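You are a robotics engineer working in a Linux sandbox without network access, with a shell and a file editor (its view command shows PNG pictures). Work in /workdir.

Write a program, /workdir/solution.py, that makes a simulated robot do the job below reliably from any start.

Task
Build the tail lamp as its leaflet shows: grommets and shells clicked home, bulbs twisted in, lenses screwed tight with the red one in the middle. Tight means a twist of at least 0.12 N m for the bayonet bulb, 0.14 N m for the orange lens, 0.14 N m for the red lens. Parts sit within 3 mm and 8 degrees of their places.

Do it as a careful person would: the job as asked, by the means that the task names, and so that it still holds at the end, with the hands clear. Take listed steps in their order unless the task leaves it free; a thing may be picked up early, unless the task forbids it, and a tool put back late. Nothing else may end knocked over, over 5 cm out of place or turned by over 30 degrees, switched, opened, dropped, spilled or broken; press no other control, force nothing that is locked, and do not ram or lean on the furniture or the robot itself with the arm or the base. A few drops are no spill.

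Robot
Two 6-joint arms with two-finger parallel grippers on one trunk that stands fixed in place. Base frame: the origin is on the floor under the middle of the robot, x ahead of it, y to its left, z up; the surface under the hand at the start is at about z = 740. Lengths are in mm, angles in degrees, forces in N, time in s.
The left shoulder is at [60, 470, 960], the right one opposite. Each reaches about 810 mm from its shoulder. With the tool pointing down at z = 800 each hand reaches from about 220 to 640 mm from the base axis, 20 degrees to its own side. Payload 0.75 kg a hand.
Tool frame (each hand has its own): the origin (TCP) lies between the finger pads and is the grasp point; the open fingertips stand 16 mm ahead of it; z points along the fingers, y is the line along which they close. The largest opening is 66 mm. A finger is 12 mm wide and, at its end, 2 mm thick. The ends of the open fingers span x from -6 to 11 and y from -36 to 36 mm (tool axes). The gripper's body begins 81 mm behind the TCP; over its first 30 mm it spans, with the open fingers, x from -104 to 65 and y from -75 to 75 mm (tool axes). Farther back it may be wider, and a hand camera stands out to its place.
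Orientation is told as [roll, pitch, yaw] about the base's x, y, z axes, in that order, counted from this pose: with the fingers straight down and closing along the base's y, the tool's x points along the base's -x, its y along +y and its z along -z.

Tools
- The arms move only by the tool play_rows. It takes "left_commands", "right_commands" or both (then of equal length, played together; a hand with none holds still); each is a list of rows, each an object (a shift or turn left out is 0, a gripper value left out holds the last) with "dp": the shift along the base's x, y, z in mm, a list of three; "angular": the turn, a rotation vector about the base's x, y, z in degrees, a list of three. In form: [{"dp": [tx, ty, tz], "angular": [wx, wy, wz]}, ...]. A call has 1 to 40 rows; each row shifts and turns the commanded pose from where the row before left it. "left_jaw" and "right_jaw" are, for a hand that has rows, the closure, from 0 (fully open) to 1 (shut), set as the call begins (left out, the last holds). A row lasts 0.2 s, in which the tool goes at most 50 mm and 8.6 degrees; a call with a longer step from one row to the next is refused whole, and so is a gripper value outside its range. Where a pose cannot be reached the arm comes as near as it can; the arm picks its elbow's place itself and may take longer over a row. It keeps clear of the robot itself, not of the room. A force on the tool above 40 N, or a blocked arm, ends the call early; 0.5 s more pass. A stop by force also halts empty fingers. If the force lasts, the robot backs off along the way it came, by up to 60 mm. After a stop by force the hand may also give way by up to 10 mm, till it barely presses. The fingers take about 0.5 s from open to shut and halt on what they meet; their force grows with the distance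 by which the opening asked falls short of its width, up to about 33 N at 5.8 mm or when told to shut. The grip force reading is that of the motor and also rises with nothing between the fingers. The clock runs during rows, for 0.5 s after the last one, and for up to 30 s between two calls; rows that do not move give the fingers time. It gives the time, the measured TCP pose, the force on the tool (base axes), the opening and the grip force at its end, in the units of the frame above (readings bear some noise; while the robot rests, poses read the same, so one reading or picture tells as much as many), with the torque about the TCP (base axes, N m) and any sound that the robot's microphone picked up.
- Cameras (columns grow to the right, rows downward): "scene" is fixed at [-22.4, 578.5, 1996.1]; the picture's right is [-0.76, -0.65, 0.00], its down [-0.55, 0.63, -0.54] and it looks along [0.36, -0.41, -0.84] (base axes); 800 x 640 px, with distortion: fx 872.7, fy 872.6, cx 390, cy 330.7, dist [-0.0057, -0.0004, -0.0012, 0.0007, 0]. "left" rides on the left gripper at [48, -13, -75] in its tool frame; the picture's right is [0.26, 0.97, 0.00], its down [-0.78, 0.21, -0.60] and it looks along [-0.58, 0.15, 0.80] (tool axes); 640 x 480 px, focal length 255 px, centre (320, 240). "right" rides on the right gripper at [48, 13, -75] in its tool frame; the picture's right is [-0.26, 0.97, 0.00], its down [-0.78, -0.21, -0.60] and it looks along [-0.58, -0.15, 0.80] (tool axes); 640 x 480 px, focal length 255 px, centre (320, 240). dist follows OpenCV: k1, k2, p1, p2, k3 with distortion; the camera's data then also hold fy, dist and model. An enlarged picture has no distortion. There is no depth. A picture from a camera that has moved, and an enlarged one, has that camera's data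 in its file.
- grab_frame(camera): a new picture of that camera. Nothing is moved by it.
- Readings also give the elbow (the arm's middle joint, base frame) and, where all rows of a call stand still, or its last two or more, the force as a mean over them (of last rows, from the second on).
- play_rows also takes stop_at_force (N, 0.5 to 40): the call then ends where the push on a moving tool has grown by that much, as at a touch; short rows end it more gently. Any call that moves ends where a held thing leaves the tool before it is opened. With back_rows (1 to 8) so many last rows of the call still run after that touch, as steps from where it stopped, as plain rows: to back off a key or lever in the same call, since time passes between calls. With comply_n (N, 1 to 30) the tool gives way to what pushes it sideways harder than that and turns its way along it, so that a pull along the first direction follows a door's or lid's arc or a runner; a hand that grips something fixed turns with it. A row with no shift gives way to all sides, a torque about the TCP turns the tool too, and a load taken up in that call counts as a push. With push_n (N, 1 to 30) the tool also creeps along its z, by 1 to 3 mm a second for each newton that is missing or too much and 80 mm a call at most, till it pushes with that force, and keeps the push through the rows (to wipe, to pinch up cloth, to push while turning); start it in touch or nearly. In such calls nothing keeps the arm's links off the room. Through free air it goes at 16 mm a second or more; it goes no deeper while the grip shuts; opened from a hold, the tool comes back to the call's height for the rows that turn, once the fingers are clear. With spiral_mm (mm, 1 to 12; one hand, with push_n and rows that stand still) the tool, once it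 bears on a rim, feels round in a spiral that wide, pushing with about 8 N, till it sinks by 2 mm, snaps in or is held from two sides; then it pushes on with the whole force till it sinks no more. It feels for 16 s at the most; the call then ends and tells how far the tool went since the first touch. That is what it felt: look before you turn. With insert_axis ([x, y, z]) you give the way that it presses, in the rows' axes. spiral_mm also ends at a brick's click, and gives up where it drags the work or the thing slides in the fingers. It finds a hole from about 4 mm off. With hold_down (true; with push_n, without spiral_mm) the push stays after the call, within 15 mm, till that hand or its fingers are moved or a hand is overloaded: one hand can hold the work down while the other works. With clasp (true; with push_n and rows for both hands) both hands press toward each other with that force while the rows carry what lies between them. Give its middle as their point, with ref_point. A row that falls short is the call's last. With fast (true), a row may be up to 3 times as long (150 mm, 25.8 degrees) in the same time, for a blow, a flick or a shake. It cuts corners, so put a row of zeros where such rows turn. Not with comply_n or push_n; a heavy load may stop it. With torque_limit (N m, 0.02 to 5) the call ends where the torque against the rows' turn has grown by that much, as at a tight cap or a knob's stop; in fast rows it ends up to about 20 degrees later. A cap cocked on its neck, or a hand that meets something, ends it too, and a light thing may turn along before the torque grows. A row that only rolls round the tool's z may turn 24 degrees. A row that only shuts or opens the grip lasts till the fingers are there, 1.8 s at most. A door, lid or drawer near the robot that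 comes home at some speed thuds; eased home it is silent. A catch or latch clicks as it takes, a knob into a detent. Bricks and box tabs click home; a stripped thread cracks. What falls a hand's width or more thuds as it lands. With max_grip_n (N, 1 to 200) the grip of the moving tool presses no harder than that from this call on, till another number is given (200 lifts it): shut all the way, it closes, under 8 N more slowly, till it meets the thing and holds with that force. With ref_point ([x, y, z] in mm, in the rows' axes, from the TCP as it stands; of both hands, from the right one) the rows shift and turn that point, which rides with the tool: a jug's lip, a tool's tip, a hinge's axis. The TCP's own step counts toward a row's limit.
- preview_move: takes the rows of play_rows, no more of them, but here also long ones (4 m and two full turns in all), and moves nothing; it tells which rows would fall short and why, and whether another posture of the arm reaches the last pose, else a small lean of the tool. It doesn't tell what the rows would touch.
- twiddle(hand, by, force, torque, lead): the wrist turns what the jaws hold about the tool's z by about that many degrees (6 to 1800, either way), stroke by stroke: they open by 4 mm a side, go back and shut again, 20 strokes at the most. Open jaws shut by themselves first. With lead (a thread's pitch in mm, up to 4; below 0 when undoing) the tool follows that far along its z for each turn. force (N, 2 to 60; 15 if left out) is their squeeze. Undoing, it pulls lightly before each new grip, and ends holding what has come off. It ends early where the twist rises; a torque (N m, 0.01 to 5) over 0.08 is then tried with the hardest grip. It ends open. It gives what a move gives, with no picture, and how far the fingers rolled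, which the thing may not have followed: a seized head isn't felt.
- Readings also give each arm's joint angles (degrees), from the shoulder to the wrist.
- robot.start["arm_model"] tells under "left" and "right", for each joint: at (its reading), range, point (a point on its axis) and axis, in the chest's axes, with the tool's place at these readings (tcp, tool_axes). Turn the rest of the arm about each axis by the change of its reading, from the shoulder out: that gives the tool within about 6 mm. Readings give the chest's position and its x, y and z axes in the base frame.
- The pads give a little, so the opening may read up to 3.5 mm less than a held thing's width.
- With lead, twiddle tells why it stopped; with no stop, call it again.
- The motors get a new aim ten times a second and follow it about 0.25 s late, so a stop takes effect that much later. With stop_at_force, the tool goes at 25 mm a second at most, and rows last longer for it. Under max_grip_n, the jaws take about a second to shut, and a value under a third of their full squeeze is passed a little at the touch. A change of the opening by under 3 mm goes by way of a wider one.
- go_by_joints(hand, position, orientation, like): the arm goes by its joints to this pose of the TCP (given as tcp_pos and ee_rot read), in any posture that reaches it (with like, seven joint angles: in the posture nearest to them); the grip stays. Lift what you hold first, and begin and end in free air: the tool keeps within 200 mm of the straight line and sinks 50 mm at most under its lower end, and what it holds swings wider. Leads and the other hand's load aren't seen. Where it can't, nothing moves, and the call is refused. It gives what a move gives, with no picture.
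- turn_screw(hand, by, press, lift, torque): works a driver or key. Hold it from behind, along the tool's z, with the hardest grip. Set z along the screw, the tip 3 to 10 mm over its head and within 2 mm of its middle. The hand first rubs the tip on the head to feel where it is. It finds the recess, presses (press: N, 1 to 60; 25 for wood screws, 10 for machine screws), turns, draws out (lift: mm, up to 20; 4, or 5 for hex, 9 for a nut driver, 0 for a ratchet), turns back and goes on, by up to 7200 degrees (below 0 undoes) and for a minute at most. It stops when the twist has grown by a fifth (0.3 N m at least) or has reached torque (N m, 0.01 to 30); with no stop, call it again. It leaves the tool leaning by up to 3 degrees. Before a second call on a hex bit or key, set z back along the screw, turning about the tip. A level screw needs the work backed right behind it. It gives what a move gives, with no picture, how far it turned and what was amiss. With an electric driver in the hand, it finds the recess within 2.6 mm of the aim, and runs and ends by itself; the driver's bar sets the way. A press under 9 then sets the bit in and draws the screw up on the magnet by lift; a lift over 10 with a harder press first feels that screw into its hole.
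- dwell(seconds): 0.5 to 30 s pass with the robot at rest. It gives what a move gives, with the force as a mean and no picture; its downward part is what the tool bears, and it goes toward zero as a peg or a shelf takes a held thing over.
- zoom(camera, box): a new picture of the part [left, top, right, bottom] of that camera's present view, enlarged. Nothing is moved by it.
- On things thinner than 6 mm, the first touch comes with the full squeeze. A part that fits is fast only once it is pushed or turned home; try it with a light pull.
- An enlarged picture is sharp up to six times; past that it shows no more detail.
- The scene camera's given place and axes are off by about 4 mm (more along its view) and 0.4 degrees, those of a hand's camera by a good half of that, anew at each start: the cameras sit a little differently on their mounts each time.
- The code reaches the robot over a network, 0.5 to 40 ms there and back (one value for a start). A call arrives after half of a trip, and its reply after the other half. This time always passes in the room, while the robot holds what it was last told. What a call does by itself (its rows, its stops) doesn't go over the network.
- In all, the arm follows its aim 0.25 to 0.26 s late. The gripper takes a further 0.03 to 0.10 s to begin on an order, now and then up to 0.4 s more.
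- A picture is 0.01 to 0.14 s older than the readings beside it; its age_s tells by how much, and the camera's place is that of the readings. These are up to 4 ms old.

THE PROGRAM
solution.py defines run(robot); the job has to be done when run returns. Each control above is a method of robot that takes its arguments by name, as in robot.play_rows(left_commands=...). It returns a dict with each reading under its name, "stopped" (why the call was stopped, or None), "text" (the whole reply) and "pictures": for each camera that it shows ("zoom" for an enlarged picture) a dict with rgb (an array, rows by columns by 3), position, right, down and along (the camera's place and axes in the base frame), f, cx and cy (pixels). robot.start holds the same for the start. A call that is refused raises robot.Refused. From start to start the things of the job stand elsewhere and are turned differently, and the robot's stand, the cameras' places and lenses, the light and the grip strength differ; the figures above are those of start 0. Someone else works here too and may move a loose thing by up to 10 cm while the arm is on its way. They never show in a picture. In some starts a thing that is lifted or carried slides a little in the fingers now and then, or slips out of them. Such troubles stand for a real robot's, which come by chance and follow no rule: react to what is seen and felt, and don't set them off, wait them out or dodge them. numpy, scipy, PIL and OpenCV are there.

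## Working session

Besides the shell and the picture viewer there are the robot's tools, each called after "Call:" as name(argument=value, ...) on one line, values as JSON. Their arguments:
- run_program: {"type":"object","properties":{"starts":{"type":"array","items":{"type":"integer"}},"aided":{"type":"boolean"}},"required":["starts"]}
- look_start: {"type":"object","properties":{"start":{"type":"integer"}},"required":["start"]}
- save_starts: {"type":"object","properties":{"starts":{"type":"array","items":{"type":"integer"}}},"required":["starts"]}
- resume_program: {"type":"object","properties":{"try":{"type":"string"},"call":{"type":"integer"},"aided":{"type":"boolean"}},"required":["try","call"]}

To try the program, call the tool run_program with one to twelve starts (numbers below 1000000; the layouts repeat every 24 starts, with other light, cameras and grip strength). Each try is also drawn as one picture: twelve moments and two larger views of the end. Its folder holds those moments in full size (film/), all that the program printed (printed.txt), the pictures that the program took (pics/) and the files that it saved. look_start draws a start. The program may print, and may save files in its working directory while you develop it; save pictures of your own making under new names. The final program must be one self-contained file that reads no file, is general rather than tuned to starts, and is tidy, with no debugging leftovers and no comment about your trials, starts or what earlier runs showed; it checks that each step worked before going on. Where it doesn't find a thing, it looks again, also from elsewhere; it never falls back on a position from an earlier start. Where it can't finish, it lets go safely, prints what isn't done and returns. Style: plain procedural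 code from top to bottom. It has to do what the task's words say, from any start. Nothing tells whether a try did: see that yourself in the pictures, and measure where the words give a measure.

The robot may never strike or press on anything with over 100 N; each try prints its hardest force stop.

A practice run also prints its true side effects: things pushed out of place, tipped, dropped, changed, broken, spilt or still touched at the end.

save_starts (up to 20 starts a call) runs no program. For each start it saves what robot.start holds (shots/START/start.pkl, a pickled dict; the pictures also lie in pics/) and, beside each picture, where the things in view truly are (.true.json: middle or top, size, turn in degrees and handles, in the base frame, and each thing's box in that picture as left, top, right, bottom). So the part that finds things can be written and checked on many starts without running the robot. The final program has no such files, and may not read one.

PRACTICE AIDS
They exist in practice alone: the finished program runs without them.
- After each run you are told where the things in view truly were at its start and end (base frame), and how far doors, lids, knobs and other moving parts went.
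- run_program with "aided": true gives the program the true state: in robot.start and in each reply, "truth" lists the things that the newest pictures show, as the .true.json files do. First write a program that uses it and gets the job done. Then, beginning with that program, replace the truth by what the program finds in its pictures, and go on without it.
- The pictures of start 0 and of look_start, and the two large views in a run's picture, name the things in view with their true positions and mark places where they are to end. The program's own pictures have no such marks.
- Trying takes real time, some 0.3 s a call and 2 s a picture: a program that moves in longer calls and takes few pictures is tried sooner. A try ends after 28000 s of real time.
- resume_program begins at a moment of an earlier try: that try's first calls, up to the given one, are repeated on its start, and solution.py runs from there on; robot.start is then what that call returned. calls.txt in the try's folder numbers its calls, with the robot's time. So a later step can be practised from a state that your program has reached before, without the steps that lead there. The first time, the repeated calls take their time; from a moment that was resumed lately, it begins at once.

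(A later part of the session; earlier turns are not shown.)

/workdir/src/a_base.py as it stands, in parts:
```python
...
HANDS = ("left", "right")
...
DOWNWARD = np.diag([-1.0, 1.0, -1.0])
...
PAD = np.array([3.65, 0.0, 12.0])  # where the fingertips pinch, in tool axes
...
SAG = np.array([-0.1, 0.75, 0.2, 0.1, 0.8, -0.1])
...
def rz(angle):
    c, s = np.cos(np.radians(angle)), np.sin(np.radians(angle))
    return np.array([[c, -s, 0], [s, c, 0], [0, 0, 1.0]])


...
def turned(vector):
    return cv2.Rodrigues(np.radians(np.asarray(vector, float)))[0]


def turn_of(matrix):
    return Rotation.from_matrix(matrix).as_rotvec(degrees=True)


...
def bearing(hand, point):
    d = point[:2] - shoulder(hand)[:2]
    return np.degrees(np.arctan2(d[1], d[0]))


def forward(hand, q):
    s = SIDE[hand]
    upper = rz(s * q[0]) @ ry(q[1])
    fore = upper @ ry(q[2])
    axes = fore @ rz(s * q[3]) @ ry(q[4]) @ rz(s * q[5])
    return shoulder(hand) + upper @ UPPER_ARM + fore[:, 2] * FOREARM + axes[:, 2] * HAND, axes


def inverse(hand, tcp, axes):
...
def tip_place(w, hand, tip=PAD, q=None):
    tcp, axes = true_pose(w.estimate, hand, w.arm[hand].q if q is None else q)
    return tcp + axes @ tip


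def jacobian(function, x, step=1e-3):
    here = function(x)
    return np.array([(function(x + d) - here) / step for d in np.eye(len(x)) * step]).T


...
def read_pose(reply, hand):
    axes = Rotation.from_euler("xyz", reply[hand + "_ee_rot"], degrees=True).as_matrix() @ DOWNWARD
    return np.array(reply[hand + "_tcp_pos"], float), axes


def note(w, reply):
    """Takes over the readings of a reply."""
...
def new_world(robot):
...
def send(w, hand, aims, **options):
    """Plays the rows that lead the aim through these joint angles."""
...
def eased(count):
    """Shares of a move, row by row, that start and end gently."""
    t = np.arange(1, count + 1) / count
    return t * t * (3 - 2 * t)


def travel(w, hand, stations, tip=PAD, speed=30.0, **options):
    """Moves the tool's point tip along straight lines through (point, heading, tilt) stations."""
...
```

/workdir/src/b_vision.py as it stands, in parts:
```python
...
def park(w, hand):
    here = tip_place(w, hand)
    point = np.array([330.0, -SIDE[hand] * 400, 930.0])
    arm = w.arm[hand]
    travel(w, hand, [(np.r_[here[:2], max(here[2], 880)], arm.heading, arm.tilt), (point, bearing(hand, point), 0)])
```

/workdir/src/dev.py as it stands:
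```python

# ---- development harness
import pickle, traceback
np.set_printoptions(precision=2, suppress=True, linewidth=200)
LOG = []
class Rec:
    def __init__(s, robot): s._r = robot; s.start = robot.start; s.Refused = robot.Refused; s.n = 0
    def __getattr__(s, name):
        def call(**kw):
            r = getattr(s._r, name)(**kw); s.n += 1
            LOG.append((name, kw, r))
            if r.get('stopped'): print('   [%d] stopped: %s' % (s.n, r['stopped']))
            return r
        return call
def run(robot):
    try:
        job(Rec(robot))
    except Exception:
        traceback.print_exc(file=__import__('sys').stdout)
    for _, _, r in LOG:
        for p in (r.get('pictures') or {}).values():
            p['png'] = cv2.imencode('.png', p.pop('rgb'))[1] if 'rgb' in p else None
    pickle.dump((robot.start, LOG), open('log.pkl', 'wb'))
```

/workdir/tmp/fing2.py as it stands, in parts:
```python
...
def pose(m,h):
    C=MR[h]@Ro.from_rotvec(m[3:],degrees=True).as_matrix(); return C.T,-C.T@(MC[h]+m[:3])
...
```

```bash
cd /workdir; cat > tmp/jl.py <<'EOF'
import sys,pickle; sys.path.insert(0,'.')
exec(open('src/a_base.py').read())
np.set_printoptions(precision=2,suppress=True,linewidth=200,sign=' ',floatmode='fixed')
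def trace(run):
    st,L=pickle.load(open(f'runs/{run}/log.pkl','rb')); aim={h:(np.array(st[h+'_tcp_pos']),DOWNWARD) for h in HANDS}; out=[]
    q={h:inverse(h,*read_pose(st,h)) for h in HANDS}; t=0
    for i,(n,kw,r) in enumerate(L):
        if n!='play_rows': continue
        for h in HANDS:
            if h+'_commands' in kw:
                A=[inverse(h,*aim[h])]
                for row in kw[h+'_commands']:
                    aim[h]=(aim[h][0]+row['dp'],turned(row['angular'])@aim[h][1]); A.append(inverse(h,*aim[h]))
                q1=inverse(h,*read_pose(r,h)); out.append(dict(i=i+1,h=h,A=np.array(A),q0=q[h],q1=q1,t0=t,t1=r['time'],r=r))
                if r['stopped']: aim[h]=read_pose(r,h)
            q[h]=inverse(h,*read_pose(r,h))
        t=r['time']
    return out
if __name__=='__main__':
    T=trace('011_start9')
    for c in T[12:32]: print(c['i'],c['h'][0],len(c['A'])-1,'%.1f'%(c['t1']-c['t0']),'daim',(c['A'][-1]-c['A'][0])[:5],'dq',(c['q1']-c['q0'])[:5],'e',(c['q1']-c['A'][-1])[:5])
EOF
python3 tmp/jl.py
```

```text
24 r 12 3.0 daim [  0.40   9.60 -12.78  17.17 -18.28] dq [  0.38   8.14 -12.72  16.93 -17.40] e [ 0.01  0.16 -0.21  0.40  1.31]
25 r 6 1.7 daim [ 0.14  0.50  1.33 -0.16 -1.15] dq [-0.04  0.02  1.67 -0.07 -1.69] e [-0.17 -0.32  0.14  0.50  0.77]
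26 r 3 1.1 daim [-0.04  0.40 -1.04  0.35  0.80] dq [ 0.02  0.38 -0.39  0.35  0.81] e [-0.12 -0.33  0.78  0.50  0.78]
27 r 4 1.3 daim [ 0.02  0.69  0.33 -0.50 -1.77] dq [ 0.01  0.95 -0.31 -0.38 -1.14] e [-0.13 -0.07  0.14  0.62  1.41]
28 r 5 1.5 daim [ 0.01  0.62 -0.31  0.49 -0.63] dq [ 0.03  0.64 -0.28  0.05 -0.96] e [-0.11 -0.05  0.17  0.18  1.08]
29 r 4 1.4 daim [ 0.03  0.15 -0.28 -0.73  0.75] dq [-0.02  0.13 -0.23  0.03  0.40] e [-0.15 -0.07  0.22  0.94  0.74]
30 r 3 1.1 daim [-0.02  0.11 -0.23 -0.31  0.18] dq [-0.03  0.63 -1.21 -0.44  0.88] e [-0.17  0.45 -0.75  0.80  1.44]
31 r 4 1.3 daim [-0.03 -2.10  0.96  1.30 -1.42] dq [ 0.05 -0.83  1.98  0.44 -2.05] e [-0.08  1.72  0.26 -0.06  0.81]
32 r 4 1.3 daim [ 0.05  1.95 -0.32  0.10  0.47] dq [-0.05  0.35 -0.36  0.99  0.29] e [-0.19  0.11  0.23  0.83  0.63]
33 r 6 1.7 daim [-0.14 -4.87 -1.57 -0.70  4.68] dq [ 0.05 -2.74 -2.17 -1.07  5.04] e [ 0.01  2.24 -0.37  0.47  0.98]
34 r 8 2.1 daim [-4.32 -5.76  7.44  0.02 15.66] dq [-4.12 -5.91  7.09 -0.29 15.93] e [ 0.21  2.08 -0.72  0.16  1.25]
35 r 7 2.0 daim [ 0.14  2.14  0.96 -0.80 -1.72] dq [ 0.02  0.11  1.31 -0.47 -1.91] e [ 0.09  0.05 -0.36  0.50  1.06]
36 r 4 1.3 daim [ 0.02  0.32 -0.32 -0.08  0.63] dq [-0.11  0.21 -0.01  0.11  0.20] e [-0.04 -0.07 -0.05  0.69  0.62]
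37 r 6 1.7 daim [-0.11  0.91 -0.01  0.54 -0.72] dq [ 0.01  0.89 -0.34 -0.02 -0.54] e [ 0.08 -0.09 -0.38  0.14  0.81]
38 r 6 1.7 daim [ 0.01  0.48  1.02  0.20 -1.07] dq [-0.00  0.62  1.13  0.43 -0.75] e [ 0.07  0.05 -0.28  0.37  1.13]
39 r 4 1.3 daim [-0.00  0.09 -1.16 -0.79 -0.10] dq [ 0.00  0.21 -1.13 -0.95 -0.18] e [ 0.07  0.17 -0.25  0.21  1.05]
40 r 4 1.3 daim [ 0.00 -1.73  1.04  0.71  0.48] dq [ 0.02  0.04  0.35  0.81  0.81] e [ 0.08  1.94 -0.94  0.30  1.37]
41 r 3 1.2 daim [ 0.02 -0.22  0.76  0.10 -1.25] dq [-0.06 -0.14  1.04  0.13 -1.00] e [ 0.01  2.02 -0.66  0.33  1.62]
42 r 3 1.3 daim [-0.06  0.80 -0.32  0.19 -0.61] dq [ 0.04  0.01  0.13  0.28 -1.35] e [ 0.10  1.23 -0.20  0.42  0.89]
43 r 6 1.7 daim [-0.22 -3.37 -3.08 -0.02  6.20] dq [-0.12 -2.07 -4.04 -0.25  6.82] e [ 0.20  2.53 -1.16  0.18  1.51]
```

```bash
cd /workdir; cat > src/x2.py <<'EOF'
def job(robot):
    w = new_world(robot); park(w, 'left'); h = 'right'; out = []
    p = np.array([495., 20, 850]); travel(w, h, [(p, bearing(h, p), 25)])
    base = inverse(h, *w.arm[h].aim); cur = base.copy()
    def rec(tag): out.append((tag, w.reply['time'], cur - base, w.arm[h].q - base, np.array(w.reply[h + '_joint angles'])[[0, 1, 3, 4, 5, 6]] - base, w.arm[h].pose[0]))
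    for k in range(3): note(w, robot.dwell(seconds=.5)); rec('dw')
    for j, step in ((0, .1), (1, .3), (2, .25), (3, .15), (4, .15)):
        for sg, n in ((1, 7), (-1, 12), (1, 5)):
            for k in range(n):
                d = np.eye(6)[j] * step * sg; send(w, h, [cur + d * (i + 1) / 2 for i in range(2)]); cur = cur + d; rec(j)
            if n != 5:
                for k in range(2): note(w, robot.dwell(seconds=.5)); rec('dw')
    pickle.dump(out, open('out.pkl', 'wb'))
EOF
cat src/a_base.py src/b_vision.py src/x2.py src/dev.py > solution.py
```

```text
(no output)
```

Call:
run_program(starts=[9])

```text
start 9: the program ran to its end; ended at 140 s after 145 calls; force stops 0; side effects: none; picture: runs/012_start9/film.png
truly, at the start (base frame, mm): coil spring middle [419.0, 331.0, 755.0], turned -75.0 degrees; brown rivet disc middle [475.0, 346.0, 759.0], turned -75.0 degrees; chrome reflector middle [552.0, -158.0, 747.0], turned -100.0 degrees; coil spring middle [435.0, 273.0, 755.0], turned -5.0 degrees; brown rivet disc middle [491.0, 288.0, 759.0], turned -50.0 degrees; chrome reflector middle [618.0, -274.0, 747.0], turned -93.0 degrees; coil spring middle [450.0, 215.0, 755.0], turned 65.0 degrees; brown rivet disc middle [506.0, 231.0, 759.0], turned -25.0 degrees; chrome reflector middle [534.0, -314.0, 747.0], turned -82.0 degrees; holder shell middle [531.0, 361.0, 767.0], turned -75.0 degrees; bayonet bulb middle [466.0, -178.0, 762.0], turned -101.0 degrees; orange lens middle [699.0, -255.0, 774.0], turned -98.0 degrees; holder shell middle [547.0, 304.0, 767.0], turned -75.0 degrees; bayonet bulb middle [457.0, -222.0, 762.0], turned -101.0 degrees; red lens middle [619.0, -44.0, 774.0], turned -89.0 degrees;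 holder shell middle [562.0, 246.0, 767.0], turned -75.0 degrees
truly, at the end (base frame, mm): coil spring middle [419.0, 331.0, 755.0], turned -75.0 degrees; brown rivet disc middle [475.0, 346.0, 759.0], turned -75.0 degrees; chrome reflector middle [552.0, -158.0, 747.0], turned -100.0 degrees; coil spring middle [435.0, 273.0, 755.0], turned -5.0 degrees; brown rivet disc middle [491.0, 288.0, 759.0], turned -50.0 degrees; chrome reflector middle [618.0, -274.0, 747.0], turned -93.0 degrees; coil spring middle [450.0, 215.0, 755.0], turned 65.0 degrees; brown rivet disc middle [506.0, 231.0, 759.0], turned -25.0 degrees; chrome reflector middle [534.0, -314.0, 747.0], turned -82.0 degrees; holder shell middle [531.0, 361.0, 767.0], turned -75.0 degrees; bayonet bulb middle [466.0, -178.0, 762.0], turned -101.0 degrees; orange lens middle [699.0, -255.0, 774.0], turned -98.0 degrees; holder shell middle [547.0, 304.0, 767.0], turned -75.0 degrees; bayonet bulb middle [457.0, -222.0, 762.0], turned -101.0 degrees; red lens middle [619.0, -44.0, 774.0], turned -89.0 degrees; holder shell middle [562.0, 246.0, 767.0], turned -75.0 degrees
```

```bash
cd /workdir; python3 - <<'EOF'
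import pickle,numpy as np,glob
np.set_printoptions(precision=2,suppress=True,linewidth=230,sign=' ',floatmode='fixed')
o=pickle.load(open(sorted(glob.glob('runs/*/out.pkl'))[-1],'rb'))
print('dwell',[x[3] for x in o[:3]], o[0][4])
for j in range(5):
    s=o[3+28*j:3+28*(j+1)]
    print('joint',j+1); print(' aim',np.array([x[2][j] for x in s])); print(' ik ',np.array([x[3][j] for x in s])); print(' rd ',np.array([x[4][j] for x in s]))
    if j in (1,4):
        for k in (1,2,4): 
            if k!=j: print('  o%d'%(k+1),np.array([x[3][k] for x in s]))
EOF
```

```text
dwell [array([ 0.03, -0.11,  0.41,  0.29,  1.07, -0.37]), array([ 0.03, -0.06,  0.33,  0.29,  1.11, -0.37]), array([ 0.03, -0.11,  0.44,  0.30,  0.94, -0.38])] [ 0.04 -0.04  0.35  0.34  1.16 -0.48]
joint 1
 aim [ 0.10  0.20  0.30  0.40  0.50  0.60  0.70  0.70  0.70  0.60  0.50  0.40  0.30  0.20  0.10  0.00 -0.10 -0.20 -0.30 -0.40 -0.50 -0.50 -0.50 -0.40 -0.30 -0.20 -0.10  0.00]
 ik  [ 0.02  0.02  0.00  0.00  0.21  0.40  0.52  0.53  0.53  0.54  0.51  0.50  0.50  0.42  0.31  0.30  0.10 -0.12 -0.12 -0.29 -0.40 -0.41 -0.42 -0.42 -0.42 -0.41 -0.33 -0.21]
 rd  [ 0.04  0.04  0.04  0.04  0.24  0.44  0.54  0.54  0.54  0.54  0.54  0.54  0.54  0.44  0.34  0.24  0.14 -0.06 -0.06 -0.26 -0.36 -0.36 -0.36 -0.36 -0.36 -0.36 -0.26 -0.16]
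joint 2
 aim [ 0.30  0.60  0.90  1.20  1.50  1.80  2.10  2.10  2.10  1.80  1.50  1.20  0.90  0.60  0.30  0.00 -0.30 -0.60 -0.90 -1.20 -1.50 -1.50 -1.50 -1.20 -0.90 -0.60 -0.30  0.00]
 ik  [ 0.47  0.59  1.04  0.98  1.55  1.53  1.83  1.78  1.82  1.84  1.95  1.87  1.90  1.90  1.74  1.88  1.95  1.85  1.12  1.11  0.99  0.76  0.75  0.71  0.66  0.70  0.63  0.65]
 rd  [ 0.46  0.66  1.06  0.96  1.56  1.56  1.86  1.86  1.86  1.86  1.96  1.96  1.96  1.96  1.86  1.86  1.86  1.86  1.16  1.16  0.96  0.86  0.76  0.76  0.76  0.66  0.66  0.66]
  o3 [-0.26 -0.25 -0.38  0.37  0.00  0.12  0.09  0.27  0.20  0.23 -0.68 -0.60 -0.48 -0.49  0.28 -0.51 -1.07 -1.30 -0.74 -0.79 -1.30 -1.01 -1.03 -1.02 -0.32 -0.23 -0.07 -0.48]
  o5 [ 0.96  0.83  1.11  0.52  1.02  0.91  0.75  0.52  0.65  0.61  1.61  1.50  1.15  1.16  0.76  1.40  1.69  1.83  1.19  1.35  1.57  1.22  1.25  1.27  1.13  0.90  0.71  1.20]
joint 3
 aim [ 0.25  0.50  0.75  1.00  1.25  1.50  1.75  1.75  1.75  1.50  1.25  1.00  0.75  0.50  0.25  0.00 -0.25 -0.50 -0.75 -1.00 -1.25 -1.25 -1.25 -1.00 -0.75 -0.50 -0.25  0.00]
 ik  [-0.43 -0.54 -0.19  0.14  0.94  1.39  2.08  2.13  2.18  1.98  1.02  0.69  0.70 -0.06 -0.04 -0.13 -0.84 -0.79 -0.79 -1.30 -1.55 -1.65 -1.70 -1.47 -1.05 -0.62  0.22  0.08]
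 rd  [-0.55 -0.55 -0.05 -0.05  1.05  1.45  1.85  1.85  1.95  1.75  1.05  0.55  0.55 -0.15 -0.15 -0.25 -0.85 -0.85 -0.95 -1.45 -1.65 -1.65 -1.65 -1.55 -0.95 -0.55  0.15  0.05]
joint 4
 aim [ 0.15  0.30  0.45  0.60  0.75  0.90  1.05  1.05  1.05  0.90  0.75  0.60  0.45  0.30  0.15 -0.00 -0.15 -0.30 -0.45 -0.60 -0.75 -0.75 -0.75 -0.60 -0.45 -0.30 -0.15 -0.00]
 ik  [ 0.31  0.31  0.71  0.71  1.19  1.19  1.52  1.51  1.51  1.55  1.18  1.18  1.17  0.72  0.59  0.59  0.13  0.13  0.13 -0.32 -0.32 -0.32 -0.32 -0.32 -0.38 -0.06  0.08  0.08]
 rd  [ 0.44  0.34  0.74  0.74  1.14  1.14  1.54  1.54  1.54  1.64  1.14  1.14  1.14  0.64  0.64  0.64  0.14  0.14  0.14 -0.36 -0.36 -0.36 -0.36 -0.36 -0.36  0.04  0.04  0.04]
joint 5
 aim [ 0.15  0.30  0.45  0.60  0.75  0.90  1.05  1.05  1.05  0.90  0.75  0.60  0.45  0.30  0.15  0.00 -0.15 -0.30 -0.45 -0.60 -0.75 -0.75 -0.75 -0.60 -0.45 -0.30 -0.15  0.00]
 ik  [ 1.32  1.20  1.24  1.38  1.46  1.85  1.81  1.80  1.75  1.79  1.86  1.90  1.73  1.79  0.94  0.90  1.18  0.89  0.96  0.51  0.44  0.43  0.41  0.38  0.31  0.36  0.86  0.83]
 rd  [ 1.26  1.16  1.36  1.46  1.56  1.86  1.86  1.86  1.86  1.86  1.86  1.86  1.86  1.86  0.96  0.96  1.16  1.06  1.06  0.46  0.46  0.46  0.46  0.46  0.36  0.56  0.96  0.96]
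  o2 [ 0.74  0.72  0.62  0.64  0.60  0.70  0.66  0.66  0.62  0.66  0.69  0.71  0.63  0.67  0.64  0.65  0.72  0.64  0.67  0.70  0.66  0.67  0.67  0.66  0.70  0.65  0.63  0.61]
  o3 [-0.59 -0.25 -0.09  0.05  0.11 -0.08  0.01  0.02  0.10  0.02 -0.09 -0.14  0.01 -0.59 -0.11 -0.08 -0.33 -0.15 -0.66 -0.64 -0.53 -0.52 -0.51 -0.46 -0.23  0.06 -0.32 -0.27]
```

```bash
cd /workdir; sed -i 's/send(w, h, \[cur + d \* (i + 1) \/ 2 for i in range(2)\])/send(w, h, [cur + d * .7 + np.eye(6)[5] * 3, cur + d - np.eye(6)[5] * 3, cur + d])/' src/x2.py; grep -c "eye(6)\[5\]" src/x2.py; cat src/a_base.py src/b_vision.py src/x2.py src/dev.py > solution.py; cat > tmp/st.py <<'EOF'
import pickle,numpy as np,glob
np.set_printoptions(precision=2,suppress=True,linewidth=230,sign=' ',floatmode='fixed')
o=pickle.load(open(sorted(glob.glob('runs/*/out.pkl'))[-1],'rb'))
for j in range(5):
    s=o[3+28*j:3+28*(j+1)]
    print('joint',j+1); print(' ik ',np.array([x[3][j] for x in s]))
    if j in (1,4):
        for k in (1,2,4): 
            if k!=j: print(' o%d '%(k+1),np.array([x[3][k] for x in s]))
EOF
```

```text
1
```

Call:
run_program(starts=[9])

```text
start 9: the program ran to its end; ended at 165 s after 145 calls; force stops 0; side effects: none; picture: runs/013_start9/film.png
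truly, at the start (base frame, mm): coil spring middle [419.0, 331.0, 755.0], turned -75.0 degrees; brown rivet disc middle [475.0, 346.0, 759.0], turned -75.0 degrees; chrome reflector middle [552.0, -158.0, 747.0], turned -100.0 degrees; coil spring middle [435.0, 273.0, 755.0], turned -5.0 degrees; brown rivet disc middle [491.0, 288.0, 759.0], turned -50.0 degrees; chrome reflector middle [618.0, -274.0, 747.0], turned -93.0 degrees; coil spring middle [450.0, 215.0, 755.0], turned 65.0 degrees; brown rivet disc middle [506.0, 231.0, 759.0], turned -25.0 degrees; chrome reflector middle [534.0, -314.0, 747.0], turned -82.0 degrees; holder shell middle [531.0, 361.0, 767.0], turned -75.0 degrees; bayonet bulb middle [466.0, -178.0, 762.0], turned -101.0 degrees; orange lens middle [699.0, -255.0, 774.0], turned -98.0 degrees; holder shell middle [547.0, 304.0, 767.0], turned -75.0 degrees; bayonet bulb middle [457.0, -222.0, 762.0], turned -101.0 degrees; red lens middle [619.0, -44.0, 774.0], turned -89.0 degrees; holder shell middle [562.0, 246.0, 767.0], turned -75.0 degrees
truly, at the end (base frame, mm): coil spring middle [419.0, 331.0, 755.0], turned -75.0 degrees; brown rivet disc middle [475.0, 346.0, 759.0], turned -75.0 degrees; chrome reflector middle [552.0, -158.0, 747.0], turned -100.0 degrees; coil spring middle [435.0, 273.0, 755.0], turned -5.0 degrees; brown rivet disc middle [491.0, 288.0, 759.0], turned -50.0 degrees; chrome reflector middle [618.0, -274.0, 747.0], turned -93.0 degrees; coil spring middle [450.0, 215.0, 755.0], turned 65.0 degrees; brown rivet disc middle [506.0, 231.0, 759.0], turned -25.0 degrees; chrome reflector middle [534.0, -314.0, 747.0], turned -82.0 degrees; holder shell middle [531.0, 361.0, 767.0], turned -75.0 degrees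; bayonet bulb middle [466.0, -178.0, 762.0], turned -101.0 degrees; orange lens middle [699.0, -255.0, 774.0], turned -98.0 degrees; holder shell middle [547.0, 304.0, 767.0], turned -75.0 degrees; bayonet bulb middle [457.0, -222.0, 762.0], turned -101.0 degrees; red lens middle [619.0, -44.0, 774.0], turned -89.0 degrees; holder shell middle [562.0, 246.0, 767.0], turned -75.0 degrees
```

```bash
cd /workdir; python3 tmp/st.py
```

```text
joint 1
 ik  [-0.01  0.01  0.07  0.16  0.26  0.43  0.59  0.59  0.60  0.62  0.60  0.52  0.49  0.36  0.16  0.12  0.10 -0.19 -0.23 -0.31 -0.46 -0.46 -0.48 -0.44 -0.45 -0.40 -0.21 -0.23]
joint 2
 ik  [ 0.61  0.80  1.24  1.25  1.62  1.72  2.10  2.09  2.06  2.11  2.21  2.13  2.14  2.09  1.98  2.05  1.74  1.69  0.96  0.58  0.60  0.60  0.61  0.57  0.53  0.50  0.48  0.44]
 o3  [-0.89 -0.51 -0.50 -0.02  0.01 -0.17 -0.34 -0.27 -0.20  0.35 -0.89 -0.64 -0.32 -0.17 -0.04 -0.28 -0.49 -0.90 -0.51  0.03 -0.70 -0.78 -0.87 -0.88 -0.42 -0.36 -0.27 -0.28]
 o5  [ 1.45  1.08  0.93  0.74  0.74  0.92  1.21  1.15  1.21  0.72  1.65  1.28  1.16  1.25  1.03  1.10  1.22  1.58  1.12  0.56  1.27  1.35  1.44  1.48  1.06  1.13  1.36  1.01]
joint 3
 ik  [-0.86 -0.42 -0.33 -0.09  0.68  0.75  1.42  1.67  1.71  1.56  1.16  1.12  0.36  0.17  0.17 -0.03 -1.08 -1.30 -1.00 -1.15 -1.52 -1.56 -1.61 -1.84 -1.45 -1.05 -0.16 -0.20]
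joint 4
 ik  [ 0.46  0.49  0.42  0.79  0.80  1.00  1.22  1.16  1.16  1.18  1.04  0.80  0.66  0.44  0.11  0.26  0.04 -0.25 -0.31 -0.26 -0.23 -0.46 -0.46 -0.36 -0.23 -0.10 -0.01  0.17]
joint 5
 ik  [ 1.53  1.45  1.45  1.41  1.33  2.26  1.96  1.96  1.95  2.04  1.85  2.16  1.69  1.23  1.23  1.11  1.05  0.75  0.71  0.63  0.14  0.54  0.46  1.02  1.00  1.02  1.02  1.01]
 o2  [ 0.80  0.76  0.77  0.74  0.69  0.80  0.70  0.70  0.70  0.77  0.71  0.82  0.78  0.75  0.75  0.80  0.76  0.81  0.81  0.78  0.70  0.77  0.78  0.77  0.75  0.75  0.74  0.74]
 o3  [-0.86 -0.54 -0.55 -0.29 -0.15 -0.69 -0.19 -0.19 -0.18 -0.44 -0.50 -0.91 -0.50 -0.41 -0.41 -0.64 -0.54 -0.29 -0.35 -0.35 -0.17 -0.44 -0.47 -0.82 -0.78 -0.60 -0.58 -0.58]
```

```bash
cd /workdir; cat > src/x2.py <<'EOF'
def job(robot):
    w = new_world(robot); park(w, 'left'); h = 'right'; out = []
    p = np.array([495., 20, 860]); travel(w, h, [(p, bearing(h, p), 25)]); arm = w.arm[h]
    base = arm.aim[0].copy(); cur = np.zeros(3); b = bearing(h, p); B = rz(b)
    def mv(to, n, hold=0):
        nonlocal cur
        to = np.array(to, float); s = np.diff(np.r_[0, eased(n)])
        note(w, robot.play_rows(right_commands=[{'dp': (B @ (to - cur) * k).tolist()} for k in s] + [{'dp': [0, 0, 0]}] * hold)); cur = to
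    def rec(tag): out.append((tag, np.r_[B.T @ (arm.pose[0] - base) - cur, B.T @ turn_of(arm.pose[1] @ arm.aim[1].T)]))
    for tag, d in (('same', [0, 0, 0]), ('rad', [.25, 0, 0]), ('lat', [0, .25, 0])):
        for k in range(10):
            o = np.array(d) * k; mv(o + [0, 0, 20], 4); mv(o - [0, 0, 10], 8); rec(tag)
    mv([0, 0, 25], 4)
    for k in range(14): mv([0, 0, 0 - 2 * k], 3); rec('down')
    for k in range(14): mv(cur, 1); rec('stay')
    for k in range(14): mv(cur + [0, .25, 0], 2); rec('side')
    for k in range(14): mv(cur + [.25, 0, 0], 2); rec('out')
    pickle.dump(out, open('out.pkl', 'wb'))
EOF
cat src/a_base.py src/b_vision.py src/x2.py src/dev.py > solution.py; cat > tmp/st.py <<'EOF'
import pickle,numpy as np,glob
np.set_printoptions(precision=1,suppress=True,linewidth=230,sign=' ',floatmode='fixed')
o=pickle.load(open(sorted(glob.glob('runs/*/out.pkl'))[-1],'rb'))
for t in dict.fromkeys(x[0] for x in o):
    a=np.array([x[1] for x in o if x[0]==t]); print(t)
    for k,n in enumerate(['rad','lat','z  ','rx ','ry ']): print('  ',n,a[:,k])
EOF
```

```text
(no output)
```

Call:
run_program(starts=[9])

```text
start 9: the program ran to its end; ended at 162 s after 119 calls; force stops 0; side effects: none; picture: runs/014_start9/film.png
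truly, at the start (base frame, mm): coil spring middle [419.0, 331.0, 755.0], turned -75.0 degrees; brown rivet disc middle [475.0, 346.0, 759.0], turned -75.0 degrees; chrome reflector middle [552.0, -158.0, 747.0], turned -100.0 degrees; coil spring middle [435.0, 273.0, 755.0], turned -5.0 degrees; brown rivet disc middle [491.0, 288.0, 759.0], turned -50.0 degrees; chrome reflector middle [618.0, -274.0, 747.0], turned -93.0 degrees; coil spring middle [450.0, 215.0, 755.0], turned 65.0 degrees; brown rivet disc middle [506.0, 231.0, 759.0], turned -25.0 degrees; chrome reflector middle [534.0, -314.0, 747.0], turned -82.0 degrees; holder shell middle [531.0, 361.0, 767.0], turned -75.0 degrees; bayonet bulb middle [466.0, -178.0, 762.0], turned -101.0 degrees; orange lens middle [699.0, -255.0, 774.0], turned -98.0 degrees; holder shell middle [547.0, 304.0, 767.0], turned -75.0 degrees; bayonet bulb middle [457.0, -222.0, 762.0], turned -101.0 degrees; red lens middle [619.0, -44.0, 774.0], turned -89.0 degrees; holder shell middle [562.0, 246.0, 767.0], turned -75.0 degrees
truly, at the end (base frame, mm): coil spring middle [419.0, 331.0, 755.0], turned -75.0 degrees; brown rivet disc middle [475.0, 346.0, 759.0], turned -75.0 degrees; chrome reflector middle [552.0, -158.0, 747.0], turned -100.0 degrees; coil spring middle [435.0, 273.0, 755.0], turned -5.0 degrees; brown rivet disc middle [491.0, 288.0, 759.0], turned -50.0 degrees; chrome reflector middle [618.0, -274.0, 747.0], turned -93.0 degrees; coil spring middle [450.0, 215.0, 755.0], turned 65.0 degrees; brown rivet disc middle [506.0, 231.0, 759.0], turned -25.0 degrees; chrome reflector middle [534.0, -314.0, 747.0], turned -82.0 degrees; holder shell middle [531.0, 361.0, 767.0], turned -75.0 degrees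; bayonet bulb middle [466.0, -178.0, 762.0], turned -101.0 degrees; orange lens middle [699.0, -255.0, 774.0], turned -98.0 degrees; holder shell middle [547.0, 304.0, 767.0], turned -75.0 degrees; bayonet bulb middle [457.0, -222.0, 762.0], turned -101.0 degrees; red lens middle [619.0, -44.0, 774.0], turned -89.0 degrees; holder shell middle [562.0, 246.0, 767.0], turned -75.0 degrees
```

```bash
cd /workdir; python3 tmp/st.py
```

```text
same
   rad [-0.9 -3.0 -1.5 -1.1  0.1 -1.9 -2.4 -1.3 -2.7 -2.5]
   lat [ 0.6  0.5  0.3  0.4  0.5  0.5  0.3  0.1  0.5  0.2]
   z   [ 1.3 -2.8  0.6  1.2  3.4 -1.8 -2.7 -0.4 -3.1 -2.8]
   rx  [ 0.1  0.1  0.1  0.1  0.1  0.1  0.2  0.2  0.2  0.2]
   ry  [ 0.7  1.2  0.8  0.8  0.6  1.0  1.1  0.9  1.1  1.0]
rad
   rad [-1.8 -0.8 -1.2 -1.5 -1.1 -1.5 -1.0 -2.0 -1.3 -1.6]
   lat [ 0.4  0.3  0.3  0.1  0.4  0.1 -0.2  0.1  0.1 -0.1]
   z   [-0.8  0.7  0.3  0.7  2.0  1.9  1.2  0.3  0.8  1.3]
   rx  [ 0.2  0.2  0.2  0.2  0.2  0.2  0.2  0.2  0.2  0.2]
   ry  [ 0.9  0.7  0.8  0.8  0.7  0.7  0.7  0.9  0.7  0.7]
lat
   rad [-3.1 -1.1 -1.2 -1.2 -1.2 -1.1 -1.8 -0.5 -1.4 -1.1]
   lat [ 0.1 -0.2 -0.5 -0.9 -1.0 -1.1 -1.2 -1.0 -1.0 -1.2]
   z   [-4.8 -1.0  0.4 -0.7 -0.5  0.2 -0.5  0.1 -0.5 -0.2]
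   rx  [ 0.2  0.2  0.2  0.2  0.2  0.2  0.2  0.2  0.2  0.2]
   ry  [ 1.2  0.9  0.9  0.8  0.8  0.8  1.0  0.7  0.9  0.8]
down
   rad [-0.5 -2.1 -1.5 -1.8 -1.8 -1.5 -1.5 -1.1 -0.9 -2.6 -2.6 -2.3 -2.1 -2.7]
   lat [ 1.0  1.1  1.1  0.7  1.0  0.9  0.9  0.8  0.9  0.8  0.8  0.6  0.9  0.6]
   z   [-2.9 -5.0 -2.9 -3.9 -2.9 -0.8 -0.6  0.6  1.8 -1.9 -0.1  0.8  0.8  0.1]
   rx  [ 0.2  0.2  0.2  0.2  0.2  0.1  0.1  0.2  0.2  0.2  0.2  0.2  0.2  0.2]
   ry  [ 1.1  1.3  1.1  1.1  1.1  1.0  0.9  0.8  0.7  0.9  0.9  0.9  0.7  0.8]
stay
   rad [-2.9 -2.8 -3.0 -3.0 -2.9 -3.0 -3.0 -3.0 -2.9 -2.9 -2.9 -2.9 -2.9 -2.9]
   lat [ 0.5  0.6  0.6  0.6  0.5  0.6  0.6  0.6  0.5  0.5  0.5  0.5  0.5  0.5]
   z   [-0.4 -0.7 -0.9 -1.1 -1.3 -1.5 -1.6 -1.8 -2.0 -2.1 -2.2 -2.3 -2.4 -2.5]
   rx  [ 0.2  0.2  0.2  0.2  0.2  0.2  0.2  0.2  0.2  0.2  0.2  0.2  0.2  0.2]
   ry  [ 0.8  0.9  0.9  0.9  0.9  0.9  0.9  1.0  1.0  1.0  1.0  1.0  1.0  1.0]
side
   rad [-2.8 -2.8 -2.8 -2.8 -2.4 -2.3 -2.3 -2.3 -2.4 -2.0 -2.0 -2.0 -2.0 -2.0]
   lat [ 0.2 -0.0 -0.3 -0.5 -0.7 -1.0 -1.2 -1.3 -1.4 -1.6 -1.8 -1.2 -1.4 -1.6]
   z   [-2.6 -2.6 -2.7 -2.8 -3.1 -3.0 -3.1 -3.1 -3.2 -2.6 -2.7 -2.7 -2.8 -2.9]
   rx  [ 0.2  0.2  0.2  0.2  0.2  0.2  0.2  0.2  0.2  0.2  0.2  0.2  0.2  0.2]
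   ry  [ 1.0  1.0  1.0  1.0  1.0  1.0  1.0  1.0  1.0  1.0  1.0  1.0  1.0  1.0]
out
   rad [-2.3 -2.5 -2.3 -2.5 -2.3 -2.5 -1.9 -2.2 -2.4 -2.1 -2.2 -1.8 -2.0 -2.2]
   lat [-1.5 -1.5 -1.5 -1.5 -1.3 -1.2 -1.3 -1.3 -1.2 -1.0 -1.0 -0.9 -0.9 -0.9]
   z   [-3.0 -3.1 -2.5 -2.5 -3.6 -3.7 -3.4 -3.4 -3.5 -2.5 -2.5 -3.8 -3.8 -3.8]
   rx  [ 0.2  0.2  0.2  0.2  0.2  0.2  0.2  0.2  0.2  0.2  0.2  0.2  0.2  0.2]
   ry  [ 1.0  1.1  1.0  1.0  1.0  1.0  1.0  1.0  1.0  1.0  0.9  1.0  1.0  1.0]
```

```bash
cd /workdir; cat > src/x2.py <<'EOF'
def job(robot):
    w = new_world(robot); park(w, 'left'); h = 'right'; out = []; arm = w.arm[h]; E = np.eye(6)
    p = np.array([400., -200, 900]); travel(w, h, [(p, bearing(h, p), 0)])
    base = inverse(h, *arm.aim); cur = base.copy(); print(base)
    def rec(tag): out.append((tag, np.array(w.reply[h + '_joint angles'])[[0, 1, 3, 4, 5, 6]] - base, arm.q - base, cur - base))
    for tag, j, step, wig in (('j4', 3, .07, 0 * E[0]), ('j6', 5, .1, 0 * E[0]), ('j5', 4, .07, 0 * E[0]), ('j1', 0, .04, 0 * E[0]), ('j3', 2, .07, 0 * E[0]), ('j4w6', 3, .07, E[5] * 3), ('j5w6', 4, .07, E[5] * 3), ('j5w2', 4, .07, E[1] * .3)):
        cur = cur + E[j] * .8; send(w, h, [cur] * 2)
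        for k in range(20):
            cur = cur + E[j] * step; send(w, h, ([cur + wig] if wig.any() else []) + [cur]); rec(tag)
    pickle.dump(out, open('out.pkl', 'wb'))
EOF
cat src/a_base.py src/b_vision.py src/x2.py src/dev.py > solution.py; cat > tmp/st.py <<'EOF'
import pickle,numpy as np,glob
o=pickle.load(open(sorted(glob.glob('runs/*/out.pkl'))[-1],'rb'))
for t in dict.fromkeys(x[0] for x in o):
    a=np.array([x[2] for x in o if x[0]==t]); j=int(t[1])-1; f=lambda v:' '.join('%d'%round(100*x) for x in v)
    print(t,f(a[:,j]-a[0,j]))
    for k in range(6):
        if k!=j and np.ptp(a[:,k])>.22: print('    other',k+1,f(a[:,k]-a[0,k]))
EOF
```

```text
(no output)
```

Call:
run_program(starts=[9])

```text
start 9: the program ran to its end; ended at 140 s after 170 calls; force stops 0; side effects: none; picture: runs/015_start9/film.png
truly, at the start (base frame, mm): coil spring middle [419.0, 331.0, 755.0], turned -75.0 degrees; brown rivet disc middle [475.0, 346.0, 759.0], turned -75.0 degrees; chrome reflector middle [552.0, -158.0, 747.0], turned -100.0 degrees; coil spring middle [435.0, 273.0, 755.0], turned -5.0 degrees; brown rivet disc middle [491.0, 288.0, 759.0], turned -50.0 degrees; chrome reflector middle [618.0, -274.0, 747.0], turned -93.0 degrees; coil spring middle [450.0, 215.0, 755.0], turned 65.0 degrees; brown rivet disc middle [506.0, 231.0, 759.0], turned -25.0 degrees; chrome reflector middle [534.0, -314.0, 747.0], turned -82.0 degrees; holder shell middle [531.0, 361.0, 767.0], turned -75.0 degrees; bayonet bulb middle [466.0, -178.0, 762.0], turned -101.0 degrees; orange lens middle [699.0, -255.0, 774.0], turned -98.0 degrees; holder shell middle [547.0, 304.0, 767.0], turned -75.0 degrees; bayonet bulb middle [457.0,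 -222.0, 762.0], turned -101.0 degrees; red lens middle [619.0, -44.0, 774.0], turned -89.0 degrees; holder shell middle [562.0, 246.0, 767.0], turned -75.0 degrees
truly, at the end (base frame, mm): coil spring middle [419.0, 331.0, 755.0], turned -75.0 degrees; brown rivet disc middle [475.0, 346.0, 759.0], turned -75.0 degrees; chrome reflector middle [552.0, -158.0, 747.0], turned -100.0 degrees; coil spring middle [435.0, 273.0, 755.0], turned -5.0 degrees; brown rivet disc middle [491.0, 288.0, 759.0], turned -50.0 degrees; chrome reflector middle [618.0, -274.0, 747.0], turned -93.0 degrees; coil spring middle [450.0, 215.0, 755.0], turned 65.0 degrees; brown rivet disc middle [506.0, 231.0, 759.0], turned -25.0 degrees; chrome reflector middle [534.0, -314.0, 747.0], turned -82.0 degrees; holder shell middle [531.0, 361.0, 767.0], turned -75.0 degrees; bayonet bulb middle [466.0, -178.0, 762.0], turned -101.0 degrees; orange lens middle [699.0, -255.0, 774.0], turned -98.0 degrees; holder shell middle [547.0, 304.0, 767.0], turned -75.0 degrees; bayonet bulb middle [457.0, -222.0, 762.0], turned -101.0 degrees; red lens middle [619.0, -44.0, 774.0], turned -89.0 degrees; holder shell middle [562.0, 246.0, 767.0], turned -75.0 degrees
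[38.41 20.06 91.57  0.06 67.54 -0.02]
```

```bash
cd /workdir; python3 tmp/st.py
```

```text
j4 0 0 0 0 0 0 0 0 0 54 54 54 54 54 53 53 96 107 107 107
    other 6 0 -1 0 0 -1 0 0 0 0 4 3 13 13 13 15 24 8 3 3 3
j6 0 0 41 40 41 42 72 72 72 72 82 79 79 99 99 109 109 160 170 170
j5 0 9 9 39 46 47 49 49 104 107 107 107 107 108 140 141 142 139 137 148
    other 3 0 -1 -1 -5 3 -1 -2 -2 -18 -22 -22 -24 -24 -26 -31 -32 -34 -29 -28 -32
j1 0 0 1 1 4 5 10 11 15 15 24 28 29 30 36 41 47 50 56 66
    other 3 0 0 -2 -3 0 -1 5 10 10 11 4 8 6 26 28 31 32 25 28 34
    other 5 0 0 1 2 1 0 -6 -9 -9 -11 -5 -7 1 -17 -19 -22 -23 -14 -15 -22
    other 6 0 0 1 -18 -26 -25 -20 -19 -25 -25 -16 -22 -21 -21 -15 -29 -24 -31 -34 -25
j3 0 5 3 36 39 44 53 55 58 59 64 82 83 83 84 114 119 122 117 120
    other 5 0 -4 6 -4 -7 -10 -2 4 1 0 -3 2 8 7 5 9 6 3 14 11
j4w6 0 0 11 22 23 34 35 45 73 79 76 79 87 87 90 115 130 129 141 140
    other 3 0 11 13 17 18 19 19 20 7 4 8 17 6 0 0 0 3 2 -8 1
    other 5 0 -8 -12 -14 -11 -15 -14 -15 1 9 0 16 18 -5 -7 0 -5 -4 7 -13
    other 6 0 3 -6 -2 9 2 13 7 -48 10 -18 2 -24 -3 26 -57 -15 -23 -10 -10
j5w6 0 11 33 45 55 54 63 63 64 75 72 82 111 110 106 118 128 128 128 138
    other 6 0 1 1 -22 -5 21 10 -7 20 6 16 6 27 9 18 11 26 11 -8 11
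j5w2 0 1 2 -8 -9 -2 7 4 -15 5 20 20 57 73 74 77 77 76 103 103
    other 3 0 -4 -6 -3 -6 3 2 22 35 35 26 26 19 15 14 11 9 9 10 8
    other 4 0 0 0 0 0 0 1 2 1 2 2 2 4 3 3 3 3 4 -23 -23
    other 6 0 0 1 0 0 1 1 -3 -6 -6 -4 -4 1 -7 -7 -8 -7 1 23 24
```

```bash
cd /workdir; cat > src/x2.py <<'EOF'
def job(robot):
    w = new_world(robot); out = []; E = np.eye(6); rng = np.random.default_rng(int(robot.start['left_tcp_pos'][0]))
    for h, y, tilt in (('left', 20, 20), ('left', -62, 35), ('right', 102, 45), ('right', -62, 12)):
        park(w, 'left' if h == 'right' else 'right'); arm = w.arm[h]
        p0 = np.array([495., y, 850]); b = bearing(h, p0); travel(w, h, [(p0 + [0, 0, 40], b, tilt)])
        for rep in range(4):
            for S in 'ABCDEF':
                arm.sag = SAG.copy(); p = p0 + np.r_[rng.normal(0, 1, 2), 0]
                travel(w, h, [(p0 + [0, 0, 20], b, tilt)]); arm.sag = SAG.copy(); travel(w, h, [(p, b, tilt)], speed=5)
                errs = [tip_place(w, h) - p]; aim = inverse(h, *arm.aim); side = np.sign(arm.sag - (arm.q - aim))
                wig = [E[5] * 2] if S in 'BDF' else []
                if S in 'EF': aim[[0, 2]] = (arm.q - SAG)[[0, 2]]
                for k in range(7):
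                    e = p - tip_place(w, h); e[2] = 0
                    if np.linalg.norm(e) < .4: break
                    J = jacobian(lambda v: tip_place(w, h, PAD, v), arm.q)
                    if S in 'AB': tcp, ax = forward(h, aim); aim = inverse(h, tcp + e, ax)
                    else:
                        d = np.linalg.solve(J[:2, 3:5], e[:2]); s = np.where(abs(d) > .05, np.sign(d), side[3:5])
                        aim[3:5] += d * .8 + (s - side[3:5]) * .12; side[3:5] = s
                    send(w, h, [aim + x for x in wig] + [aim]); errs.append(tip_place(w, h) - p)
                z0 = tip_place(w, h)[2]; J = jacobian(lambda v: tip_place(w, h, PAD, v), arm.q)
                if S in 'AB': tcp, ax = forward(h, aim); d = inverse(h, tcp - [0, 0, 5], ax) - aim
                else: d = np.zeros(6); d[[1, 3, 4]] = np.linalg.solve(J[:, [1, 3, 4]], [0, 0, -5.])
                send(w, h, [aim + d * (i + 1) / 4 + (wig[0] * (i % 2 == 0) if wig else 0) for i in range(4)])
                fin = tip_place(w, h) - p; fin[2] = tip_place(w, h)[2] - z0
                out.append((S, h, y, np.array(errs) @ rz(b), fin @ rz(b)))
    pickle.dump(out, open('out.pkl', 'wb'))
EOF
cat src/a_base.py src/b_vision.py src/x2.py src/dev.py > solution.py; cat > tmp/st.py <<'EOF'
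import pickle,numpy as np,glob,sys
np.set_printoptions(precision=2,suppress=True,linewidth=200)
o=sum([pickle.load(open(f,'rb')) for f in glob.glob('runs/%s_*/out.pkl'%sys.argv[1])],[])
rms=lambda a:np.sqrt(np.mean(np.square(a),0))
for S in sorted(set(x[0] for x in o)):
    a=[x for x in o if x[0]==S]; f=np.array([x[4] for x in a])
    print(S,'first',rms([x[3][0] for x in a]),'calls %.1f'%np.mean([len(x[3])-1 for x in a]),'last',rms([x[3][-1] for x in a]),'after',f.mean(0),f.std(0),'rms xy by pose',np.array([rms([np.hypot(*x[4][:2]) for x in a if x[1:3]==k]) for k in dict.fromkeys(x[1:3] for x in o)]))
EOF
```

```text
(no output)
```

Call:
run_program(starts=[9,0])

```text
start 9: the program ran to its end; ended at 841 s after 703 calls; force stops 0; side effects: none; picture: runs/016_start9/film.png
truly, at the start (base frame, mm): coil spring middle [419.0, 331.0, 755.0], turned -75.0 degrees; brown rivet disc middle [475.0, 346.0, 759.0], turned -75.0 degrees; chrome reflector middle [552.0, -158.0, 747.0], turned -100.0 degrees; coil spring middle [435.0, 273.0, 755.0], turned -5.0 degrees; brown rivet disc middle [491.0, 288.0, 759.0], turned -50.0 degrees; chrome reflector middle [618.0, -274.0, 747.0], turned -93.0 degrees; coil spring middle [450.0, 215.0, 755.0], turned 65.0 degrees; brown rivet disc middle [506.0, 231.0, 759.0], turned -25.0 degrees; chrome reflector middle [534.0, -314.0, 747.0], turned -82.0 degrees; holder shell middle [531.0, 361.0, 767.0], turned -75.0 degrees; bayonet bulb middle [466.0, -178.0, 762.0], turned -101.0 degrees; orange lens middle [699.0, -255.0, 774.0], turned -98.0 degrees; holder shell middle [547.0, 304.0, 767.0], turned -75.0 degrees; bayonet bulb middle [457.0, -222.0, 762.0], turned -101.0 degrees; red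 lens middle [619.0, -44.0, 774.0], turned -89.0 degrees; holder shell middle [562.0, 246.0, 767.0], turned -75.0 degrees
truly, at the end (base frame, mm): coil spring middle [419.0, 331.0, 755.0], turned -75.0 degrees; brown rivet disc middle [475.0, 346.0, 759.0], turned -75.0 degrees; chrome reflector middle [552.0, -158.0, 747.0], turned -100.0 degrees; coil spring middle [435.0, 273.0, 755.0], turned -5.0 degrees; brown rivet disc middle [491.0, 288.0, 759.0], turned -50.0 degrees; chrome reflector middle [618.0, -274.0, 747.0], turned -93.0 degrees; coil spring middle [450.0, 215.0, 755.0], turned 65.0 degrees; brown rivet disc middle [506.0, 231.0, 759.0], turned -25.0 degrees; chrome reflector middle [534.0, -314.0, 747.0], turned -82.0 degrees; holder shell middle [531.0, 361.0, 767.0], turned -75.0 degrees; bayonet bulb middle [466.0, -178.0, 762.0], turned -101.0 degrees; orange lens middle [699.0, -255.0, 774.0], turned -98.0 degrees; holder shell middle [547.0, 304.0, 767.0], turned -75.0 degrees; bayonet bulb middle [457.0, -222.0, 762.0], turned -101.0 degrees; red lens middle [619.0, -44.0, 774.0], turned -89.0 degrees; holder shell middle [562.0, 246.0, 767.0], turned -75.0 degrees

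start 0: the program ran to its end; ended at 899 s after 755 calls; force stops 0; side effects: none; picture: runs/016_start0/film.png
truly, at the start (base frame, mm): coil spring middle [410.0, 399.0, 755.0], turned -124.0 degrees; brown rivet disc middle [459.0, 367.0, 759.0], turned -124.0 degrees; chrome reflector middle [486.0, -195.0, 747.0], turned -57.0 degrees; coil spring middle [377.0, 349.0, 755.0], turned -54.0 degrees; brown rivet disc middle [425.0, 317.0, 759.0], turned -99.0 degrees; chrome reflector middle [562.0, -155.0, 747.0], turned -69.0 degrees; coil spring middle [344.0, 299.0, 755.0], turned 16.0 degrees; brown rivet disc middle [392.0, 267.0, 759.0], turned -74.0 degrees; chrome reflector middle [494.0, -359.0, 747.0], turned -65.0 degrees; holder shell middle [507.0, 334.0, 767.0], turned -124.0 degrees; bayonet bulb middle [387.0, -97.0, 762.0], turned -99.0 degrees; orange lens middle [642.0, -261.0, 774.0], turned -95.0 degrees; holder shell middle [474.0, 284.0, 767.0], turned -124.0 degrees; bayonet bulb middle [379.0, -141.0, 762.0], turned -99.0 degrees; red lens middle [649.0, -136.0, 774.0], turned -88.0 degrees; holder shell middle [440.0, 235.0, 767.0], turned -124.0 degrees
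truly, at the end (base frame, mm): coil spring middle [410.0, 399.0, 755.0], turned -124.0 degrees; brown rivet disc middle [459.0, 367.0, 759.0], turned -124.0 degrees; chrome reflector middle [486.0, -195.0, 747.0], turned -57.0 degrees; coil spring middle [377.0, 349.0, 755.0], turned -54.0 degrees; brown rivet disc middle [425.0, 317.0, 759.0], turned -99.0 degrees; chrome reflector middle [562.0, -155.0, 747.0], turned -69.0 degrees; coil spring middle [344.0, 299.0, 755.0], turned 16.0 degrees; brown rivet disc middle [392.0, 267.0, 759.0], turned -74.0 degrees; chrome reflector middle [494.0, -359.0, 747.0], turned -65.0 degrees; holder shell middle [507.0, 334.0, 767.0], turned -124.0 degrees; bayonet bulb middle [387.0, -97.0, 762.0], turned -99.0 degrees; orange lens middle [642.0, -261.0, 774.0], turned -95.0 degrees; holder shell middle [474.0, 284.0, 767.0], turned -124.0 degrees; bayonet bulb middle [379.0, -141.0, 762.0], turned -99.0 degrees; red lens middle [649.0, -136.0, 774.0], turned -88.0 degrees; holder shell middle [440.0, 235.0, 767.0], turned -124.0 degrees
```

```bash
cd /workdir; python3 tmp/st.py 016
```

```text
A first [1.1  0.94 3.22] calls 5.0 last [0.34 0.48 4.82] after [ 0.47  0.05 -2.18] [0.78 0.49 1.71] rms xy by pose [0.83 1.35 0.96 0.94]
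B first [1.28 0.85 3.69] calls 5.3 last [0.85 0.64 5.76] after [ 0.33 -0.15 -1.85] [1.19 0.75 2.11] rms xy by pose [1.22 1.63 1.6  1.34]
C first [1.26 0.87 3.56] calls 3.5 last [0.6  0.42 3.13] after [ 0.28 -0.04 -2.96] [0.99 0.54 1.6 ] rms xy by pose [1.38 1.07 0.6  1.43]
D first [0.98 0.81 2.94] calls 4.0 last [0.53 0.26 4.32] after [-0.04 -0.05 -3.29] [1.21 0.61 2.16] rms xy by pose [1.56 1.27 1.3  1.27]
E first [1.22 0.95 3.53] calls 4.7 last [0.62 0.34 6.32] after [ 0.28 -0.14 -2.53] [1.45 0.41 2.16] rms xy by pose [0.95 2.42 0.7  1.5 ]
F first [1.42 0.92 3.88] calls 4.6 last [0.46 0.4  7.78] after [ 0.11  0.06 -2.6 ] [1.51 0.61 2.85] rms xy by pose [1.38 2.51 1.37 0.82]
```

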